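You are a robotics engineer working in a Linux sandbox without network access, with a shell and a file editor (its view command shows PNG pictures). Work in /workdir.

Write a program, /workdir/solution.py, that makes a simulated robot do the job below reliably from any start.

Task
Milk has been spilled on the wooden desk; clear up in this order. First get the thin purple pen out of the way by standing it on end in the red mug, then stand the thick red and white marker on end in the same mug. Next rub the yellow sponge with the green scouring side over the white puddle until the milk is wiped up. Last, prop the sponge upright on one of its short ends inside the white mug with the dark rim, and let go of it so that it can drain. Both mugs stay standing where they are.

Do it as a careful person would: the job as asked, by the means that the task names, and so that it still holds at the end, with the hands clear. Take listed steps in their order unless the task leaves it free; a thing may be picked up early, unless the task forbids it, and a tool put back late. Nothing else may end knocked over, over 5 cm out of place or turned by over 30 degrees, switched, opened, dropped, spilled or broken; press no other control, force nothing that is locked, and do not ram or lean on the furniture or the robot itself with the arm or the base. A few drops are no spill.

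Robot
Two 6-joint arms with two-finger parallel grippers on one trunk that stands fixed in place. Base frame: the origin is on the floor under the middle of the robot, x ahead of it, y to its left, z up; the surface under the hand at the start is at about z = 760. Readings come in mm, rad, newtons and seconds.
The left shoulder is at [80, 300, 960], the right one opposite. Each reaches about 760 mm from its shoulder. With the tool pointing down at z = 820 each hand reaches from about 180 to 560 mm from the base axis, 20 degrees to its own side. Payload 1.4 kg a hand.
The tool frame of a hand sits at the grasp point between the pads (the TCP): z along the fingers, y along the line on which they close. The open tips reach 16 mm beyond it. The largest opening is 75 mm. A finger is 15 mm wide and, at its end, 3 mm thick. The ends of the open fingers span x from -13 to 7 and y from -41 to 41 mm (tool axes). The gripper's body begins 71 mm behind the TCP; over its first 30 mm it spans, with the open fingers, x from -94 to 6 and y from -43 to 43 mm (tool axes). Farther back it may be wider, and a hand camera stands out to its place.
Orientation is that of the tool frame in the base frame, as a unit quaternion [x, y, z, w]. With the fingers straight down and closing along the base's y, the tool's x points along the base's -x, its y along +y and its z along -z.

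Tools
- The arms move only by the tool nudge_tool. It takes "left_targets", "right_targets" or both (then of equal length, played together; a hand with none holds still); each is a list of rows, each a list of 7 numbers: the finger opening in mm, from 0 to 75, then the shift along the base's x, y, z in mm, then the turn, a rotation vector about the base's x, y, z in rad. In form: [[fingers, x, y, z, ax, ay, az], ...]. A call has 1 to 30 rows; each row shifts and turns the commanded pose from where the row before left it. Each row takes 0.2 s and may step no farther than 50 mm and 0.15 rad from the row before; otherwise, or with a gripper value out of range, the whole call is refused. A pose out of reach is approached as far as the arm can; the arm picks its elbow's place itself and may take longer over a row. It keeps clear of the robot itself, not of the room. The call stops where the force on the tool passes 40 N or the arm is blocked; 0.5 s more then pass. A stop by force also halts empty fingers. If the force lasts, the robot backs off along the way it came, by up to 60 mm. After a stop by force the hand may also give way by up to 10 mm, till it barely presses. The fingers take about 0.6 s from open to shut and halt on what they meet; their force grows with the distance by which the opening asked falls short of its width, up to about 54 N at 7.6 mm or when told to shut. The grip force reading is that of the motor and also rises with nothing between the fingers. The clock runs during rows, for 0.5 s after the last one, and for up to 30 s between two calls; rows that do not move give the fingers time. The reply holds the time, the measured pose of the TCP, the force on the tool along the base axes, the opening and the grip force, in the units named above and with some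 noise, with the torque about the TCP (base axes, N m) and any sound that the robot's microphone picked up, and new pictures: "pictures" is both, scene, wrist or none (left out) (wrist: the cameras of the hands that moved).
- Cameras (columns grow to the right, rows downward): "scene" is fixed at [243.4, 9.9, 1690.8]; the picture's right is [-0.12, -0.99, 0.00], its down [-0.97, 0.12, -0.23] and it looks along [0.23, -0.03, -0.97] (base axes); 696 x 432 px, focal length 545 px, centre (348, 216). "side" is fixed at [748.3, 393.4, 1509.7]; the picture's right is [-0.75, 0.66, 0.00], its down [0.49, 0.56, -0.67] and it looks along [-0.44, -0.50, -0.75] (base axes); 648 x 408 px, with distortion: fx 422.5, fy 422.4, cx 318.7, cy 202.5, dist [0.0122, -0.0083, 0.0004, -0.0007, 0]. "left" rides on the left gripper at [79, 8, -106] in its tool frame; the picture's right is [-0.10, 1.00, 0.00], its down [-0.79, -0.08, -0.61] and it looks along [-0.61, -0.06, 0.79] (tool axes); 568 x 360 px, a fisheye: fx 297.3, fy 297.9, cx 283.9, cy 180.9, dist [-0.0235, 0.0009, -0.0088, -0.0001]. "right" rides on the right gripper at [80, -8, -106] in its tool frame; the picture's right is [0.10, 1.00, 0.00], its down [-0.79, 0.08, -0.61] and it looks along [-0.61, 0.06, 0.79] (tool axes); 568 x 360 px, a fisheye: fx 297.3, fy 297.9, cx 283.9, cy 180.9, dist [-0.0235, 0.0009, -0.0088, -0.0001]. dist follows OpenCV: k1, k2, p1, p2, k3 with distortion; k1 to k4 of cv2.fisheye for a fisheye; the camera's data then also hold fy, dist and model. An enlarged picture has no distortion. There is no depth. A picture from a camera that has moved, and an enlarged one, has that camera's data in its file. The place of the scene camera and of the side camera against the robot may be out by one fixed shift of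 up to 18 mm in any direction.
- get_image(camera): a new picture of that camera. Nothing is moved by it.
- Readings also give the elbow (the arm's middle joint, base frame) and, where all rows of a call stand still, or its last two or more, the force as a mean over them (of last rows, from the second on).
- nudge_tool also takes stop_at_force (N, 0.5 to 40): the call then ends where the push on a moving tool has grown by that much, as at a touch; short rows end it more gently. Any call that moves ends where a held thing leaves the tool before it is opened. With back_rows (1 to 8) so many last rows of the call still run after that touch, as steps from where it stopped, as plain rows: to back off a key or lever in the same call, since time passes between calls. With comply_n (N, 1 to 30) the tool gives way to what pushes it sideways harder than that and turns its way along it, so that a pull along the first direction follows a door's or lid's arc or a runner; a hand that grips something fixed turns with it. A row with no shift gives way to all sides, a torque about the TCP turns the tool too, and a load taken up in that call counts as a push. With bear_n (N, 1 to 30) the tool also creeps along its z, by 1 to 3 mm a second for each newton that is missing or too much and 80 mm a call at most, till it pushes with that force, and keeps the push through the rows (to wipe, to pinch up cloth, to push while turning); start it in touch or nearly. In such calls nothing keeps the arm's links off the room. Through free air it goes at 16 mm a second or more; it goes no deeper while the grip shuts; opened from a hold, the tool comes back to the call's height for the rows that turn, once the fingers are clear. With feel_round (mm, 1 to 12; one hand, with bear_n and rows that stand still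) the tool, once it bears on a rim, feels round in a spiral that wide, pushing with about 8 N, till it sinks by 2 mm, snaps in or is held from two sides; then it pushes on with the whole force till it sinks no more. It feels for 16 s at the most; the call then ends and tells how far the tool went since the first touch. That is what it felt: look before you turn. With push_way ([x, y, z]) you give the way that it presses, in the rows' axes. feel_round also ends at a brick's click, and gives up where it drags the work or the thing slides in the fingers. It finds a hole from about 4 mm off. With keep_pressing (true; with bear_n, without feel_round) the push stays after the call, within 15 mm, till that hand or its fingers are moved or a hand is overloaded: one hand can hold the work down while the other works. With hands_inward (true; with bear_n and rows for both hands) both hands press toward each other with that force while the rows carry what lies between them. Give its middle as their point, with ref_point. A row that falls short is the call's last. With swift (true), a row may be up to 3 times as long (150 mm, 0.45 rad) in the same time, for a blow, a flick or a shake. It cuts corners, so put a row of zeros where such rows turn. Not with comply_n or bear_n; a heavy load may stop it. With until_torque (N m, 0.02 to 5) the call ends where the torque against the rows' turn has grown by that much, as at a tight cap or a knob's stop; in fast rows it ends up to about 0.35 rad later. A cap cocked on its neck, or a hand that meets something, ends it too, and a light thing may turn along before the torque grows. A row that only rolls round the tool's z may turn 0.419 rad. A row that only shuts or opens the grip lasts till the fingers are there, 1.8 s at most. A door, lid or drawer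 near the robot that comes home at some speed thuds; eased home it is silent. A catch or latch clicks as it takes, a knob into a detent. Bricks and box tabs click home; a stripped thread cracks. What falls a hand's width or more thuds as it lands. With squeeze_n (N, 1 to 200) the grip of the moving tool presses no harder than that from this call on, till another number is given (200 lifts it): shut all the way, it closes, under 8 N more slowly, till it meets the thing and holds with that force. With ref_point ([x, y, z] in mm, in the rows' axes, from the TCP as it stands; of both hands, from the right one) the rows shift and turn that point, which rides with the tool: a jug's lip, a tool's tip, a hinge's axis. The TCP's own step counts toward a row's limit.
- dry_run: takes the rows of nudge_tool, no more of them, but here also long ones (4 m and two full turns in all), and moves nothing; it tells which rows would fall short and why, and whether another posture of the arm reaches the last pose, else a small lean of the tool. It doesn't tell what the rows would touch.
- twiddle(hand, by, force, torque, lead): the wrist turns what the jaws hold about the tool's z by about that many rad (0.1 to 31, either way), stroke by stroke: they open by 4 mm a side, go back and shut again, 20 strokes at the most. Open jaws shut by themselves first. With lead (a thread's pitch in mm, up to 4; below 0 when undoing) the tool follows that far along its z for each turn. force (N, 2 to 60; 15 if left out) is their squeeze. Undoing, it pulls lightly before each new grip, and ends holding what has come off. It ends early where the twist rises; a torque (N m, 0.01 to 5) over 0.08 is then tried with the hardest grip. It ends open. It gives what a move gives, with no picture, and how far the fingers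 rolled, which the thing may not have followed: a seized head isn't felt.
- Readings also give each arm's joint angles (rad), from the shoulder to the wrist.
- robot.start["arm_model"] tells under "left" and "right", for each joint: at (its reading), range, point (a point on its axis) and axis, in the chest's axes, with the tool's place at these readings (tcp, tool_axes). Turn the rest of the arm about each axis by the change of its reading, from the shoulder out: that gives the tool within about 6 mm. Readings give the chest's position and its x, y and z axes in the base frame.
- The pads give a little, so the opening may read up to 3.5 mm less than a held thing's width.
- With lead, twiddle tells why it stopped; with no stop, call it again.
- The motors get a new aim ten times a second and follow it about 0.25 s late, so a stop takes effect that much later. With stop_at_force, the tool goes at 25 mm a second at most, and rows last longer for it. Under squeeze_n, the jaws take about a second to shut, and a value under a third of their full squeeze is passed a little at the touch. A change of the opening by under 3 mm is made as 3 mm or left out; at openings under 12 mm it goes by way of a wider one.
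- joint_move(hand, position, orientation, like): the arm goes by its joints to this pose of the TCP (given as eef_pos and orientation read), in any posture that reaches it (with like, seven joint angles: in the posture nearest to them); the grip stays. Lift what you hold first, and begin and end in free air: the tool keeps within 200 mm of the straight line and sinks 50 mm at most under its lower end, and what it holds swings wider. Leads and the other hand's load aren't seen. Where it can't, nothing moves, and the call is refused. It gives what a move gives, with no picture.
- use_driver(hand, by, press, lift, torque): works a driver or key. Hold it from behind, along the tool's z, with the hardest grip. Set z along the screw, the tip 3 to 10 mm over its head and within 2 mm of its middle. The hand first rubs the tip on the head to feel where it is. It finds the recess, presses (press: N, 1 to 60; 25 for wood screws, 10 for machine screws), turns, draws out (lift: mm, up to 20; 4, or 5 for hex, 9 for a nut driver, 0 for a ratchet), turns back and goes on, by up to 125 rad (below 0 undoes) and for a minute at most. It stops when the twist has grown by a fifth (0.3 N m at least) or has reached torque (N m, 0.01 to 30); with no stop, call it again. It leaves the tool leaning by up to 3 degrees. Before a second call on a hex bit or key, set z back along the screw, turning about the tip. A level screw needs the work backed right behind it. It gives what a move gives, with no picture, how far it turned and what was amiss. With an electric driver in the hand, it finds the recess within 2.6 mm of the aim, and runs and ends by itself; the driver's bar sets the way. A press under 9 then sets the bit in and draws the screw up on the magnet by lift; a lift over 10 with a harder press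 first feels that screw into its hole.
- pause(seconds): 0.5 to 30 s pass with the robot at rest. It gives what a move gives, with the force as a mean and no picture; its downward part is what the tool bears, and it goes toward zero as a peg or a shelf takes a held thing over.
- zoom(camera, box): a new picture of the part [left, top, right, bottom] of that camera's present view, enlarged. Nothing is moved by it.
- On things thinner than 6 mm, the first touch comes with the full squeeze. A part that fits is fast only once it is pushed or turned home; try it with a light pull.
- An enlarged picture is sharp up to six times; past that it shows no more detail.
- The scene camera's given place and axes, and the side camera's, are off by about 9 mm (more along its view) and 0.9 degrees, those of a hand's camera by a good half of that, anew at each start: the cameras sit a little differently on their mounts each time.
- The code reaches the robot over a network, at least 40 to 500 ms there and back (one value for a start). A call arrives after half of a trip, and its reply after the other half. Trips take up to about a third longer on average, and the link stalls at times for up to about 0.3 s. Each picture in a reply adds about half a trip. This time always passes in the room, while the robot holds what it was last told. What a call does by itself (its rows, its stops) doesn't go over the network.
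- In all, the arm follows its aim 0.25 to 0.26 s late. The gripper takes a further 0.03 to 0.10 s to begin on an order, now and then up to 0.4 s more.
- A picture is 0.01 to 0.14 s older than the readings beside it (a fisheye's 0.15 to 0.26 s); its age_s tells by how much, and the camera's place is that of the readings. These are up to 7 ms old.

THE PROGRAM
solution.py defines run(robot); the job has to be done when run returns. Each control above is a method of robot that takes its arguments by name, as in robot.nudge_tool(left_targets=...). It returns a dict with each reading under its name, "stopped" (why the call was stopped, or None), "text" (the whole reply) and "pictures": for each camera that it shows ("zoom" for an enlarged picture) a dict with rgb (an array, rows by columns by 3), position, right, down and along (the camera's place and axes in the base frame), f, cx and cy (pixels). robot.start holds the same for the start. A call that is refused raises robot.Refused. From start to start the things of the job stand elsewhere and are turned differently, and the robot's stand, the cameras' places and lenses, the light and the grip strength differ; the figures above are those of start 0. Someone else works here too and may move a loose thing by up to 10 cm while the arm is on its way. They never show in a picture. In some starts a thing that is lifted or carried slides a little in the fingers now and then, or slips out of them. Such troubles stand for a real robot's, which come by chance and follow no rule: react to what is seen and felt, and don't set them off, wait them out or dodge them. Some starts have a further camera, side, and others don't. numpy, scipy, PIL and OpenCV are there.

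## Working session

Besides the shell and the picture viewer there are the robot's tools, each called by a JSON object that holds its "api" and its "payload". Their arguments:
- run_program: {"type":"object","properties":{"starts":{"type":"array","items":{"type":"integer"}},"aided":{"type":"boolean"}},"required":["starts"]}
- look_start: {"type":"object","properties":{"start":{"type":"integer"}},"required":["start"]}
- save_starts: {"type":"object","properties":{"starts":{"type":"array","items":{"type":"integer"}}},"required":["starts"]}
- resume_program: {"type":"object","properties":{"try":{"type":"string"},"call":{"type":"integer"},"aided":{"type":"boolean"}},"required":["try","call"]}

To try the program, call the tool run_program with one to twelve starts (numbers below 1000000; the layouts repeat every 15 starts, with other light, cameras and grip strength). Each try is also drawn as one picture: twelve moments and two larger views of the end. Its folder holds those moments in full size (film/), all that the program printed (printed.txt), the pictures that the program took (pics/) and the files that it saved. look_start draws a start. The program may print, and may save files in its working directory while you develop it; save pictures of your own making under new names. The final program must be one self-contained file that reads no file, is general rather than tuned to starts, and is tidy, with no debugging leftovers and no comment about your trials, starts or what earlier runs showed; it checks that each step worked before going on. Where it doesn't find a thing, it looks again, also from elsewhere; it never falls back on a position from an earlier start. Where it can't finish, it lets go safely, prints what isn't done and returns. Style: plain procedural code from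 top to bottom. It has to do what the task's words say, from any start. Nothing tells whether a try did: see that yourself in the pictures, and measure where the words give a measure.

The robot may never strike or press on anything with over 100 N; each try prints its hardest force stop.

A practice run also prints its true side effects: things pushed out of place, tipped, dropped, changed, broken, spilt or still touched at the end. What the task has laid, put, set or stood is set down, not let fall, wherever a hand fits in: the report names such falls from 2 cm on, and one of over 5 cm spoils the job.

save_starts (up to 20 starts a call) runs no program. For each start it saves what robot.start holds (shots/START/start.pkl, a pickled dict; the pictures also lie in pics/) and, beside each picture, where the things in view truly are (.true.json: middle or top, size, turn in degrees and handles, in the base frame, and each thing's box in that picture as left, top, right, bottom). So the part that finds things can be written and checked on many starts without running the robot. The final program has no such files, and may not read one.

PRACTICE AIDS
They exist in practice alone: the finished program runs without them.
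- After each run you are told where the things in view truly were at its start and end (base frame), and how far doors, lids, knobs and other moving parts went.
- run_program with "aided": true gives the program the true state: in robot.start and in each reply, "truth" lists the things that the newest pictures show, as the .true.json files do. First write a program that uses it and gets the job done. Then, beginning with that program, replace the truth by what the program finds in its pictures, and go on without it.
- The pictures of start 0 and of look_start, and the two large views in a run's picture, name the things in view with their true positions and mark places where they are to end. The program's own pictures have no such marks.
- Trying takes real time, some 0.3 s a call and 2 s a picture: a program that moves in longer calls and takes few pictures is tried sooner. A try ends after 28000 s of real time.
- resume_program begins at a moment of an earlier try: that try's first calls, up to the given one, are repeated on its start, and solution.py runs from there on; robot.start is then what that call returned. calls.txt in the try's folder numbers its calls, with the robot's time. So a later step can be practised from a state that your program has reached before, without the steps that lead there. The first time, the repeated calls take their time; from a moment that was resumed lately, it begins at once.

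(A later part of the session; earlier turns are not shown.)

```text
truly, at the start (base frame, mm): pen middle [495.0, -20.0, 765.0], turned 0.0 degrees; mug middle [514.0, 65.0, 807.0], turned -150.0 degrees; marker pen middle [367.0, 180.0, 769.0], turned 100.0 degrees; sponge middle [540.0, -110.0, 776.0]; enamel mug middle [463.0, -268.0, 800.0], turned -64.0 degrees; step five button middle [563.0, 302.0, 800.0], slid to -0.0 (shut 0.0, open 3.0); step six button middle [563.0, 266.0, 800.0], slid to -0.0 (shut 0.0, open 3.0); step four button middle [563.0, 338.0, 800.0], slid to -0.0 (shut 0.0, open 3.0); step seven button middle [563.0, 230.0, 800.0], slid to -0.0 (shut 0.0, open 3.0); step three button middle [563.0, 374.0, 800.0], slid to -0.0 (shut 0.0, open 3.0); dust cloth middle [487.0, -446.0, 761.0], its own corners [[383.0, -546.0, 761.0], [581.0, -550.0, 762.0], [585.0, -352.0, 762.0], [391.0, -347.0, 762.0]], 100% lying open; step eight button middle [563.0, 194.0, 800.0], slid to -0.0 (shut 0.0, open 3.0); step two button middle [563.0, 410.0, 800.0], slid to -0.0 (shut 0.0, open 3.0); tap tempo button middle [619.0, 320.0, 808.0], slid to -0.0 (shut 0.0, open 3.0); step one button middle [563.0, 446.0, 800.0], slid to -0.0 (shut 0.0, open 3.0); pattern clear button middle [619.0, 370.0, 808.0], slid to -0.0 (shut 0.0, open 3.0)
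truly, at the end (base frame, mm): pen middle [523.0, 79.0, 823.0], turned -24.0 degrees; mug middle [514.0, 65.0, 807.0], turned -150.0 degrees; marker pen middle [512.0, 66.0, 832.0], turned 148.0 degrees; sponge middle [457.0, -255.0, 812.0]; enamel mug middle [462.0, -268.0, 800.0], turned -64.0 degrees; dust cloth middle [487.0, -446.0, 761.0], its own corners [[383.0, -546.0, 761.0], [581.0, -550.0, 762.0], [585.0, -352.0, 762.0], [391.0, -347.0, 762.0]], 100% lying open; step four button middle [563.0, 338.0, 800.0], slid to -0.0 (shut 0.0, open 3.0); step three button middle [563.0, 374.0, 800.0], slid to -0.0 (shut 0.0, open 3.0); step five button middle [563.0, 302.0, 800.0], slid to -0.0 (shut 0.0, open 3.0); step two button middle [563.0, 410.0, 800.0], slid to -0.0 (shut 0.0, open 3.0); step six button middle [563.0, 266.0, 800.0], slid to -0.0 (shut 0.0, open 3.0); step one button middle [563.0, 446.0, 800.0], slid to -0.0 (shut 0.0, open 3.0); step seven button middle [563.0, 230.0, 800.0], slid to -0.0 (shut 0.0, open 3.0); step eight button middle [563.0, 194.0, 800.0], slid to -0.0 (shut 0.0, open 3.0); pattern clear button middle [619.0, 370.0, 808.0], slid to -0.0 (shut 0.0, open 3.0); tap tempo button middle [619.0, 320.0, 808.0], slid to -0.0 (shut 0.0, open 3.0)
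truly, parts that move: step five button slides from 0 (shut) to 3 (open) mm: -0 at the start, -0 to -0 on the way, -0 at the end; step six button slides from 0 (shut) to 3 (open) mm: -0 at the start, -0 to -0 on the way, -0 at the end; step four button slides from 0 (shut) to 3 (open) mm: -0 at the start, -0 to -0 on the way, -0 at the end; step seven button slides from 0 (shut) to 3 (open) mm: -0 at the start, -0 to -0 on the way, -0 at the end; step three button slides from 0 (shut) to 3 (open) mm: -0 at the start, -0 to -0 on the way, -0 at the end; step eight button slides from 0 (shut) to 3 (open) mm: -0 at the start, -0 to -0 on the way, -0 at the end; step two button slides from 0 (shut) to 3 (open) mm: -0 at the start, -0 to -0 on the way, -0 at the end; tap tempo button slides from 0 (shut) to 3 (open) mm: -0 at the start, -0 to -0 on the way, -0 at the end

start 323: the program ran to its end; ended at 239 s after 193 calls; force stops 0; side effects: none; picture: runs/023_start323/film.png
truly, at the start (base frame, mm): pen middle [525.0, -49.0, 765.0], turned 5.0 degrees; mug middle [598.0, 20.0, 807.0], turned 0.0 degrees; marker pen middle [440.0, 179.0, 769.0], turned -56.0 degrees; sponge middle [581.0, -144.0, 776.0]; enamel mug middle [515.0, -312.0, 800.0], turned 17.0 degrees; step four button middle [613.0, 288.0, 800.0], slid to -0.0 (shut 0.0, open 3.0); step three button middle [613.0, 324.0, 800.0], slid to -0.0 (shut 0.0, open 3.0); step five button middle [613.0, 252.0, 800.0], slid to -0.0 (shut 0.0, open 3.0); step two button middle [613.0, 360.0, 800.0], slid to -0.0 (shut 0.0, open 3.0); step six button middle [613.0, 216.0, 800.0], slid to -0.0 (shut 0.0, open 3.0); step one button middle [613.0, 396.0, 800.0], slid to -0.0 (shut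 0.0, open 3.0); step seven button middle [613.0, 180.0, 800.0], slid to -0.0 (shut 0.0, open 3.0); dust cloth middle [537.0, -496.0, 761.0], its own corners [[433.0, -596.0, 761.0], [631.0, -600.0, 762.0], [635.0, -402.0, 762.0], [441.0, -397.0, 762.0]], 100% lying open; step eight button middle [613.0, 144.0, 800.0], slid to -0.0 (shut 0.0, open 3.0); pattern clear button middle [669.0, 320.0, 808.0], slid to -0.0 (shut 0.0, open 3.0); tap tempo button middle [669.0, 270.0, 808.0], slid to -0.0 (shut 0.0, open 3.0)
truly, at the end (base frame, mm): pen middle [575.0, 28.0, 823.0], turned -20.0 degrees; mug middle [598.0, 20.0, 807.0], turned 0.0 degrees; marker pen middle [561.0, 17.0, 832.0], turned -25.0 degrees; sponge middle [502.0, -317.0, 811.0]; enamel mug middle [514.0, -312.0, 800.0], turned 16.0 degrees; dust cloth middle [537.0, -496.0, 761.0], its own corners [[433.0, -596.0, 761.0], [631.0, -600.0, 762.0], [635.0, -402.0, 762.0], [441.0, -397.0, 762.0]], 100% lying open; step two button middle [613.0, 360.0, 800.0], slid to -0.0 (shut 0.0, open 3.0); step three button middle [613.0, 324.0, 800.0], slid to -0.0 (shut 0.0, open 3.0); step one button middle [613.0, 396.0, 800.0], slid to -0.0 (shut 0.0, open 3.0); step four button middle [613.0, 288.0, 800.0], slid to -0.0 (shut 0.0, open 3.0); step five button middle [613.0, 252.0, 800.0], slid to -0.0 (shut 0.0, open 3.0); step six button middle [613.0, 216.0, 800.0], slid to -0.0 (shut 0.0, open 3.0); master fader middle [576.0, 580.0, 817.0], slid to -0.0 (shut 0.0, open 110.0); step seven button middle [613.0, 180.0, 800.0], slid to -0.0 (shut 0.0, open 3.0); pattern clear button middle [669.0, 320.0, 808.0], slid to -0.0 (shut 0.0, open 3.0); drum machine start button middle [669.0, 385.0, 808.0], slid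 to -0.0 (shut 0.0, open 3.0)
truly, parts that move: step four button slides from 0 (shut) to 3 (open) mm: -0 at the start, -0 to -0 on the way, -0 at the end; step three button slides from 0 (shut) to 3 (open) mm: -0 at the start, -0 to -0 on the way, -0 at the end; step five button slides from 0 (shut) to 3 (open) mm: -0 at the start, -0 to -0 on the way, -0 at the end; step two button slides from 0 (shut) to 3 (open) mm: -0 at the start, -0 to -0 on the way, -0 at the end; step six button slides from 0 (shut) to 3 (open) mm: -0 at the start, -0 to -0 on the way, -0 at the end; step one button slides from 0 (shut) to 3 (open) mm: -0 at the start, -0 to -0 on the way, -0 at the end; step seven button slides from 0 (shut) to 3 (open) mm: -0 at the start, -0 to -0 on the way, -0 at the end; step eight button slides from 0 (shut) to 3 (open) mm: -0 at the start, -0 to -0 on the way, -0 at the end

start 324: the program ran to its end; ended at 267 s after 220 calls; force stops 0; side effects: none; picture: runs/023_start324/film.png
truly, at the start (base frame, mm): pen middle [515.0, 43.0, 765.0], turned 3.0 degrees; mug middle [548.0, 120.0, 807.0], turned 0.0 degrees; marker pen middle [438.0, 250.0, 769.0], turned 134.0 degrees; sponge middle [540.0, -60.0, 776.0]; enamel mug middle [542.0, -180.0, 800.0], turned -170.0 degrees; dust cloth middle [487.0, -396.0, 761.0], its own corners [[383.0, -496.0, 761.0], [581.0, -500.0, 762.0], [585.0, -302.0, 762.0], [391.0, -297.0, 762.0]], 100% lying open; step six button middle [563.0, 316.0, 800.0], slid to -0.0 (shut 0.0, open 3.0); step seven button middle [563.0, 280.0, 800.0], slid to -0.0 (shut 0.0, open 3.0); step five button middle [563.0, 352.0, 800.0], slid to -0.0 (shut 0.0, open 3.0); step eight button middle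 [563.0, 244.0, 800.0], slid to -0.0 (shut 0.0, open 3.0); step four button middle [563.0, 388.0, 800.0], slid to -0.0 (shut 0.0, open 3.0); step three button middle [563.0, 424.0, 800.0], slid to -0.0 (shut 0.0, open 3.0); step two button middle [563.0, 460.0, 800.0], slid to -0.0 (shut 0.0, open 3.0); tap tempo button middle [619.0, 370.0, 808.0], slid to -0.0 (shut 0.0, open 3.0); pattern clear button middle [619.0, 420.0, 808.0], slid to -0.0 (shut 0.0, open 3.0); drum machine middle [625.0, 370.0, 790.0], turned -90.0 degrees
truly, at the end (base frame, mm): pen middle [426.0, 123.0, 830.0], turned 33.0 degrees; mug middle [465.0, 130.0, 807.0], turned -2.0 degrees; marker pen middle [458.0, 128.0, 834.0], turned -82.0 degrees; sponge middle [554.0, -184.0, 811.0]; enamel mug middle [540.0, -180.0, 800.0], turned 179.0 degrees; dust cloth middle [487.0, -396.0, 761.0], its own corners [[383.0, -496.0, 761.0], [581.0, -500.0, 762.0], [585.0, -302.0, 762.0], [391.0, -297.0, 762.0]], 100% lying open; step five button middle [563.0, 352.0, 800.0], slid to -0.0 (shut 0.0, open 3.0); step six button middle [563.0, 316.0, 800.0], slid to -0.0 (shut 0.0, open 3.0); step four button middle [563.0, 388.0, 800.0], slid to -0.0 (shut 0.0, open 3.0); step seven button middle [563.0, 280.0, 800.0], slid to -0.0 (shut 0.0, open 3.0); step three button middle [563.0, 424.0, 800.0], slid to -0.0 (shut 0.0, open 3.0); step eight button middle [563.0, 244.0, 800.0], slid to -0.0 (shut 0.0, open 3.0); step two button middle [563.0, 460.0, 800.0], slid to -0.0 (shut 0.0, open 3.0); step one button middle [563.0, 496.0, 800.0], slid to -0.0 (shut 0.0, open 3.0); tap tempo button middle [619.0, 370.0, 808.0], slid to -0.0 (shut 0.0, open 3.0); pattern clear button middle [619.0, 420.0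, 808.0], slid to -0.0 (shut 0.0, open 3.0)
truly, parts that move: step six button slides from 0 (shut) to 3 (open) mm: -0 at the start, -0 to -0 on the way, -0 at the end; step seven button slides from 0 (shut) to 3 (open) mm: -0 at the start, -0 to -0 on the way, -0 at the end; step five button slides from 0 (shut) to 3 (open) mm: -0 at the start, -0 to -0 on the way, -0 at the end; step eight button slides from 0 (shut) to 3 (open) mm: -0 at the start, -0 to -0 on the way, -0 at the end; step four button slides from 0 (shut) to 3 (open) mm: -0 at the start, -0 to -0 on the way, -0 at the end; step three button slides from 0 (shut) to 3 (open) mm: -0 at the start, -0 to -0 on the way, -0 at the end; step two button slides from 0 (shut) to 3 (open) mm: -0 at the start, -0 to -0 on the way, -0 at the end; tap tempo button slides from 0 (shut) to 3 (open) mm: -0 at the start, -0 to -0 on the way, -0 at the end
Setback: there is no room for the hand at the pen
Setback: the left hand was stopped: stopped in row 5 (left hand): the held thing left the tool; the commanded pose is now the measured one

start 431: the program ran to its end; ended at 279 s after 210 calls; force stops 0; side effects: none; picture: runs/023_start431/film.png
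truly, at the start (base frame, mm): pen middle [485.0, -25.0, 765.0], turned 12.0 degrees; mug middle [515.0, 73.0, 807.0], turned -98.0 degrees; marker pen middle [416.0, 103.0, 769.0], turned 95.0 degrees; sponge middle [556.0, -102.0, 776.0]; enamel mug middle [532.0, -271.0, 800.0], turned 160.0 degrees; step five button middle [563.0, 302.0, 800.0], slid to -0.0 (shut 0.0, open 3.0); step six button middle [563.0, 266.0, 800.0], slid to -0.0 (shut 0.0, open 3.0); step four button middle [563.0, 338.0, 800.0], slid to -0.0 (shut 0.0, open 3.0); step seven button middle [563.0, 230.0, 800.0], slid to -0.0 (shut 0.0, open 3.0); step three button middle [563.0, 374.0, 800.0], slid to -0.0 (shut 0.0, open 3.0); dust cloth middle [487.0, -446.0, 761.0], its own corners [[383.0, -546.0, 761.0], [581.0, -550.0, 762.0], [585.0, -352.0, 762.0], [391.0, -347.0, 762.0]], 100% lying open; step eight button middle [563.0, 194.0, 800.0], slid to -0.0 (shut 0.0, open 3.0); tap tempo button middle [619.0, 320.0, 808.0], slid to -0.0 (shut 0.0, open 3.0); pattern clear button middle [619.0, 370.0, 808.0], slid to -0.0 (shut 0.0, open 3.0); drum machine middle [625.0, 320.0, 790.0], turned -90.0 degrees; drum machine start button middle [619.0, 435.0, 808.0], slid to -0.0 (shut 0.0, open 3.0)
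truly, at the end (base frame, mm): pen middle [499.0, 101.0, 829.0], turned -27.0 degrees; mug middle [515.0, 73.0, 807.0], turned -98.0 degrees; marker pen middle [499.0, 87.0, 833.0], turned 153.0 degrees; sponge middle [548.0, -277.0, 811.0]; enamel mug middle [532.0, -271.0, 800.0], turned 160.0 degrees; dust cloth middle [487.0, -446.0, 761.0], its own corners [[383.0, -546.0, 761.0], [581.0, -550.0, 762.0], [585.0, -352.0, 762.0], [391.0, -347.0, 762.0]], 100% lying open; step four button middle [563.0, 338.0, 800.0], slid to -0.0 (shut 0.0, open 3.0); step three button middle [563.0, 374.0, 800.0], slid to -0.0 (shut 0.0, open 3.0); step five button middle [563.0, 302.0, 800.0], slid to -0.0 (shut 0.0, open 3.0); step two button middle [563.0, 410.0, 800.0], slid to -0.0 (shut 0.0, open 3.0); step six button middle [563.0, 266.0, 800.0], slid to -0.0 (shut 0.0, open 3.0); step one button middle [563.0, 446.0, 800.0], slid to -0.0 (shut 0.0, open 3.0); step seven button middle [563.0, 230.0, 800.0], slid to -0.0 (shut 0.0, open 3.0); step eight button middle [563.0, 194.0, 800.0], slid to -0.0 (shut 0.0, open 3.0); pattern clear button middle [619.0, 370.0, 808.0], slid to -0.0 (shut 0.0, open 3.0); tap tempo button middle [619.0, 320.0, 808.0], slid to -0.0 (shut 0.0, open 3.0)
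truly, parts that move: step five button slides from 0 (shut) to 3 (open) mm: -0 at the start, -0 to -0 on the way, -0 at the end; step six button slides from 0 (shut) to 3 (open) mm: -0 at the start, -0 to -0 on the way, -0 at the end; step four button slides from 0 (shut) to 3 (open) mm: -0 at the start, -0 to -0 on the way, -0 at the end; step seven button slides from 0 (shut) to 3 (open) mm: -0 at the start, -0 to -0 on the way, -0 at the end; step three button slides from 0 (shut) to 3 (open) mm: -0 at the start, -0 to -0 on the way, -0 at the end; step eight button slides from 0 (shut) to 3 (open) mm: -0 at the start, -0 to -0 on the way, -0 at the end; tap tempo button slides from 0 (shut) to 3 (open) mm: -0 at the start, -0 to -0 on the way, -0 at the end; pattern clear button slides from 0 (shut) to 3 (open) mm: -0 at the start, -0 to -0 on the way, -0 at the end
Setback: the marker is moved

start 537: the program ran to its end; ended at 279 s after 202 calls; force stops 0; side effects: none; picture: runs/023_start537/film.png
truly, at the start (base frame, mm): pen middle [472.0, 20.0, 765.0], turned 12.0 degrees; mug middle [548.0, 120.0, 807.0], turned 0.0 degrees; marker pen middle [419.0, 285.0, 769.0], turned 148.0 degrees; sponge middle [552.0, -85.0, 776.0]; enamel mug middle [469.0, -220.0, 800.0], turned -28.0 degrees; dust cloth middle [487.0, -396.0, 761.0], its own corners [[383.0, -496.0, 761.0], [581.0, -500.0, 762.0], [585.0, -302.0, 762.0], [391.0, -297.0, 762.0]], 100% lying open; step six button middle [563.0, 316.0, 800.0], slid to -0.0 (shut 0.0, open 3.0); step seven button middle [563.0, 280.0, 800.0], slid to -0.0 (shut 0.0, open 3.0); step five button middle [563.0, 352.0, 800.0], slid to -0.0 (shut 0.0, open 3.0); step eight button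 middle [563.0, 244.0, 800.0], slid to -0.0 (shut 0.0, open 3.0); step four button middle [563.0, 388.0, 800.0], slid to -0.0 (shut 0.0, open 3.0); step three button middle [563.0, 424.0, 800.0], slid to -0.0 (shut 0.0, open 3.0); step two button middle [563.0, 460.0, 800.0], slid to -0.0 (shut 0.0, open 3.0); tap tempo button middle [619.0, 370.0, 808.0], slid to -0.0 (shut 0.0, open 3.0); pattern clear button middle [619.0, 420.0, 808.0], slid to -0.0 (shut 0.0, open 3.0); step one button middle [563.0, 496.0, 800.0], slid to -0.0 (shut 0.0, open 3.0)
truly, at the end (base frame, mm): pen middle [513.0, 113.0, 829.0], turned 17.0 degrees; mug middle [548.0, 120.0, 807.0], turned 0.0 degrees; marker pen middle [522.0, 138.0, 834.0], turned -114.0 degrees; sponge middle [455.0, -211.0, 811.0]; enamel mug middle [469.0, -220.0, 800.0], turned -28.0 degrees; dust cloth middle [487.0, -396.0, 761.0], its own corners [[383.0, -496.0, 761.0], [581.0, -500.0, 762.0], [585.0, -302.0, 762.0], [391.0, -297.0, 762.0]], 100% lying open; step five button middle [563.0, 352.0, 800.0], slid to -0.0 (shut 0.0, open 3.0); step six button middle [563.0, 316.0, 800.0], slid to -0.0 (shut 0.0, open 3.0); step four button middle [563.0, 388.0, 800.0], slid to -0.0 (shut 0.0, open 3.0); step seven button middle [563.0, 280.0, 800.0], slid to -0.0 (shut 0.0, open 3.0); step three button middle [563.0, 424.0, 800.0], slid to -0.0 (shut 0.0, open 3.0); step eight button middle [563.0, 244.0, 800.0], slid to -0.0 (shut 0.0, open 3.0); step two button middle [563.0, 460.0, 800.0], slid to -0.0 (shut 0.0, open 3.0); step one button middle [563.0, 496.0, 800.0], slid to -0.0 (shut 0.0, open 3.0); tap tempo button middle [619.0, 370.0, 808.0], slid to -0.0 (shut 0.0, open 3.0); pattern clear button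 middle [619.0, 420.0, 808.0], slid to -0.0 (shut 0.0, open 3.0)
truly, parts that move: step six button slides from 0 (shut) to 3 (open) mm: -0 at the start, -0 to -0 on the way, -0 at the end; step seven button slides from 0 (shut) to 3 (open) mm: -0 at the start, -0 to -0 on the way, -0 at the end; step five button slides from 0 (shut) to 3 (open) mm: -0 at the start, -0 to -0 on the way, -0 at the end; step eight button slides from 0 (shut) to 3 (open) mm: -0 at the start, -0 to -0 on the way, -0 at the end; step four button slides from 0 (shut) to 3 (open) mm: -0 at the start, -0 to -0 on the way, -0 at the end; step three button slides from 0 (shut) to 3 (open) mm: -0 at the start, -0 to -0 on the way, -0 at the end; step two button slides from 0 (shut) to 3 (open) mm: -0 at the start, -0 to -0 on the way, -0 at the end; tap tempo button slides from 0 (shut) to 3 (open) mm: -0 at the start, -0 to -0 on the way, -0 at the end

start 642: the program ran to its end; ended at 239 s after 203 calls; force stops 0; side effects: none; picture: runs/023_start642/film.png
truly, at the start (base frame, mm): pen middle [472.0, 20.0, 765.0], turned 12.0 degrees; mug middle [548.0, 120.0, 807.0], turned 0.0 degrees; marker pen middle [419.0, 285.0, 769.0], turned 148.0 degrees; sponge middle [552.0, -85.0, 776.0]; enamel mug middle [469.0, -220.0, 800.0], turned -28.0 degrees; dust cloth middle [487.0, -396.0, 761.0], its own corners [[383.0, -496.0, 761.0], [581.0, -500.0, 762.0], [585.0, -302.0, 762.0], [391.0, -297.0, 762.0]], 100% lying open; step six button middle [563.0, 316.0, 800.0], slid to -0.0 (shut 0.0, open 3.0); step seven button middle [563.0, 280.0, 800.0], slid to -0.0 (shut 0.0, open 3.0); step five button middle [563.0, 352.0, 800.0], slid to -0.0 (shut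 0.0, open 3.0); step eight button middle [563.0, 244.0, 800.0], slid to -0.0 (shut 0.0, open 3.0); step four button middle [563.0, 388.0, 800.0], slid to -0.0 (shut 0.0, open 3.0); step three button middle [563.0, 424.0, 800.0], slid to -0.0 (shut 0.0, open 3.0); tap tempo button middle [619.0, 370.0, 808.0], slid to -0.0 (shut 0.0, open 3.0); step two button middle [563.0, 460.0, 800.0], slid to -0.0 (shut 0.0, open 3.0); pattern clear button middle [619.0, 420.0, 808.0], slid to -0.0 (shut 0.0, open 3.0); drum machine middle [625.0, 370.0, 790.0], turned -90.0 degrees
truly, at the end (base frame, mm): pen middle [511.0, 114.0, 829.0], turned 9.0 degrees; mug middle [548.0, 120.0, 807.0], turned 0.0 degrees; marker pen middle [524.0, 142.0, 834.0], turned 151.0 degrees; sponge middle [454.0, -212.0, 811.0]; enamel mug middle [469.0, -220.0, 800.0], turned -28.0 degrees; dust cloth middle [487.0, -396.0, 761.0], its own corners [[383.0, -496.0, 761.0], [581.0, -500.0, 762.0], [585.0, -302.0, 762.0], [391.0, -297.0, 762.0]], 100% lying open; step five button middle [563.0, 352.0, 800.0], slid to -0.0 (shut 0.0, open 3.0); step six button middle [563.0, 316.0, 800.0], slid to -0.0 (shut 0.0, open 3.0); step four button middle [563.0, 388.0, 800.0], slid to -0.0 (shut 0.0, open 3.0); step seven button middle [563.0, 280.0, 800.0], slid to -0.0 (shut 0.0, open 3.0); step three button middle [563.0, 424.0, 800.0], slid to -0.0 (shut 0.0, open 3.0); step eight button middle [563.0, 244.0, 800.0], slid to -0.0 (shut 0.0, open 3.0); step two button middle [563.0, 460.0, 800.0], slid to -0.0 (shut 0.0, open 3.0); step one button middle [563.0, 496.0, 800.0], slid to -0.0 (shut 0.0, open 3.0); tap tempo button middle [619.0, 370.0, 808.0], slid to -0.0 (shut 0.0, open 3.0); pattern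 clear button middle [619.0, 420.0, 808.0], slid to -0.0 (shut 0.0, open 3.0)
truly, parts that move: step six button slides from 0 (shut) to 3 (open) mm: -0 at the start, -0 to -0 on the way, -0 at the end; step seven button slides from 0 (shut) to 3 (open) mm: -0 at the start, -0 to -0 on the way, -0 at the end; step five button slides from 0 (shut) to 3 (open) mm: -0 at the start, -0 to -0 on the way, -0 at the end; step eight button slides from 0 (shut) to 3 (open) mm: -0 at the start, -0 to -0 on the way, -0 at the end; step four button slides from 0 (shut) to 3 (open) mm: -0 at the start, -0 to -0 on the way, -0 at the end; step three button slides from 0 (shut) to 3 (open) mm: -0 at the start, -0 to -0 on the way, -0 at the end; tap tempo button slides from 0 (shut) to 3 (open) mm: -0 at the start, -0 to -0 on the way, -0 at the end; step two button slides from 0 (shut) to 3 (open) mm: -0 at the start, -0 to -0 on the way, -0 at the end
```

```bash
cd /workdir; ls runs | sed 's/.*_start//' | sort -n | uniq | tr '\n' ' '; echo
```

```text
0 1 2 3 4 5 6 7 8 9 10 11 12 13 14 15 16 17 18 19 20 21 22 23 24 25 26 27 28 29 30 31 32 33 34 35 36 37 38 39 40 41 42 43 44 45 46 47 48 49 50 51 52 53 54 55 56 57 58 59 60 61 62 63 64 100 101 102 103 104 105 106 107 108 109 110 111 112 113 114 217 218 219 322 323 324 431 537 642 
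```

View /workdir/runs/023_start219/film.png

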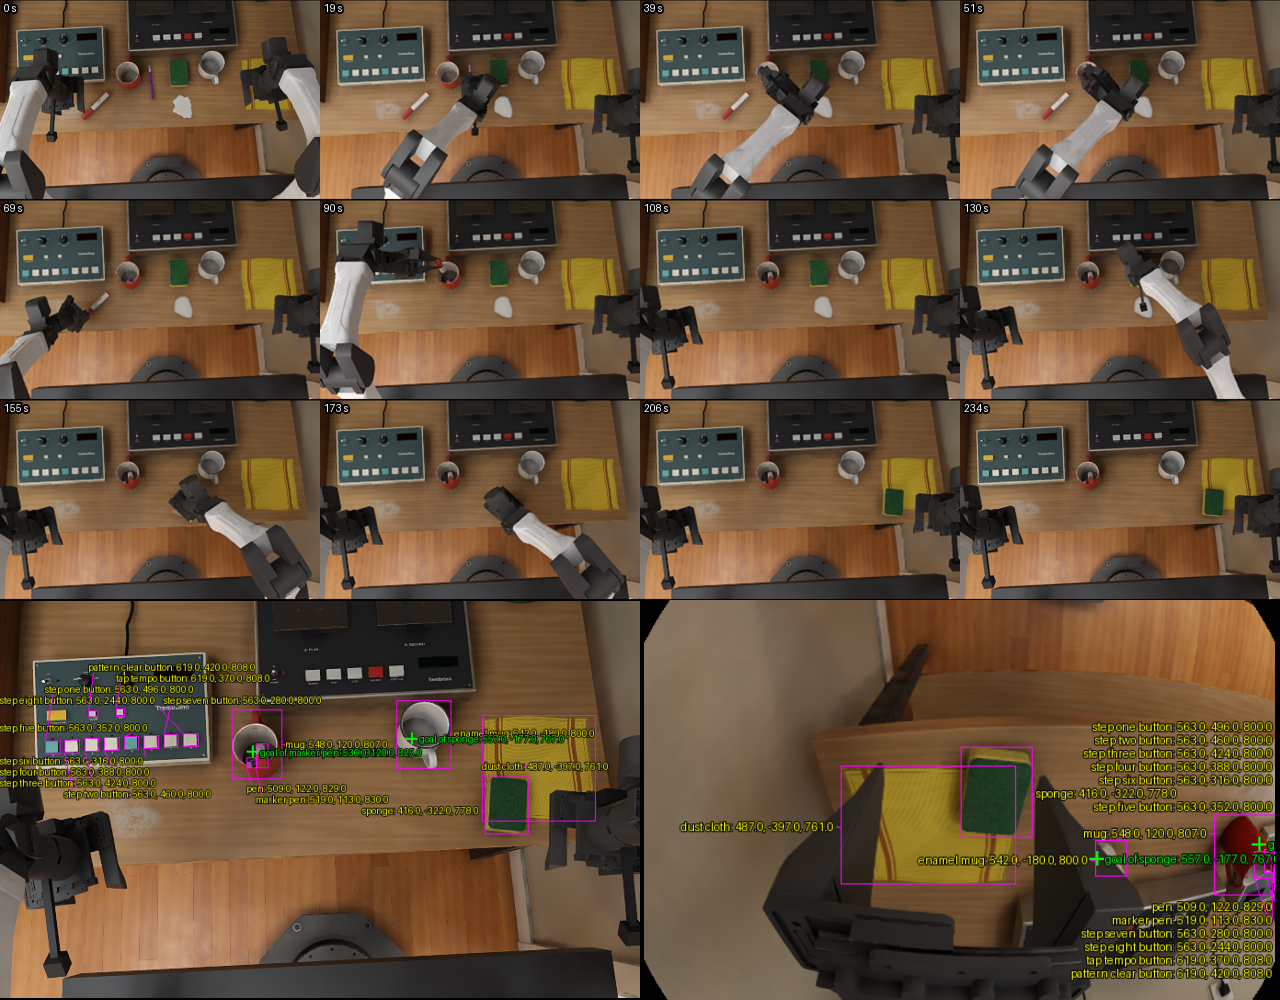

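```bash
cd /workdir; cat tmp/build.sh; ls tmp/src_022 tmp/src 2>/dev/null; ls; ls runs/023_start219/pics | grep png | tr '\n' ' '; tail -50 runs/023_start219/calls.txt | tr '\n' ';'
```

```text
cd /workdir; if [ "$1" = final ]; then cat src/[a-y]_*.py; else cat src/[a-z]_*.py; fi | python -c "
import sys,re; print(re.sub(r'\n{4,}','\n\n\n',sys.stdin.read()).rstrip())" > solution.py; python -m py_compile solution.py && wc -l solution.py
tmp/src_022:
a_head.py
b_geom.py
c_shapes.py
d_vision.py
e_plan.py
f_motion.py
g_look.py
h_job.py
z_dev.py
__pycache__
pics
runs
shots
solution.py
src
start0
tmp
000_left.png 000_right.png 000_scene.png 000_side.png 003_left.png 004_right.png 005_zoom.png 006_zoom.png 008_zoom.png 010_left.png 011_left.png 012_zoom.png 016_left.png 018_left.png 030_left.png 033_left.png 034_left.png 035_zoom.png 037_left.png 039_left.png 044_left.png 050_left.png 052_left.png 056_left.png 059_zoom.png 060_zoom.png 061_zoom.png 064_left.png 065_left.png 066_zoom.png 069_left.png 072_left.png 081_left.png 084_left.png 085_left.png 086_zoom.png 088_left.png 091_left.png 095_left.png 102_left.png 105_left.png 108_left.png 111_zoom.png 112_zoom.png 113_zoom.png 116_right.png 117_right.png 118_zoom.png 121_right.png 123_right.png 126_right.png 128_right.png 130_right.png 132_right.png 136_right.png 138_right.png 139_zoom.png 170_right.png 173_right.png 184_right.png 187_zoom.png 188_zoom.png 190_zoom.png 191_zoom.png 193_left.png 195_left.png 198_left.png 201_right.png 203_right.png 206_right.png 208_zoom.png 129 150.3 s nudge_tool;130 151.9 s nudge_tool;131 154.5 s nudge_tool;132 156.0 s nudge_tool;133 157.9 s nudge_tool;134 159.4 s nudge_tool;135 161.1 s nudge_tool;136 164.4 s nudge_tool;137 166.0 s nudge_tool;138 168.6 s nudge_tool;139 171.0 s nudge_tool;140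 173.4 s nudge_tool;141 175.9 s nudge_tool;142 178.3 s nudge_tool;143 180.9 s nudge_tool;144 182.3 s nudge_tool;145 182.4 s get_image;146 185.1 s nudge_tool;147 185.2 s get_image;148 187.3 s nudge_tool;149 188.7 s nudge_tool;150 190.1 s nudge_tool;151 191.5 s nudge_tool;152 192.9 s nudge_tool;153 194.3 s nudge_tool;154 195.3 s nudge_tool;155 196.8 s nudge_tool;156 198.6 s nudge_tool;157 198.7 s get_image;158 200.0 s nudge_tool;159 203.6 s nudge_tool;160 203.7 s zoom;161 205.9 s zoom;162 206.3 s zoom;163 206.7 s zoom;164 209.2 s nudge_tool;165 209.3 s get_image;166 214.0 s nudge_tool;167 214.1 s get_image;168 217.9 s nudge_tool;169 218.0 s get_image;170 221.3 s nudge_tool;171 223.2 s nudge_tool;172 223.2 s get_image;173 227.9 s nudge_tool;174 228.0 s get_image;175 230.6 s nudge_tool;176 230.7 s get_image;177 234.1 s nudge_tool;178 234.2 s zoom;
```

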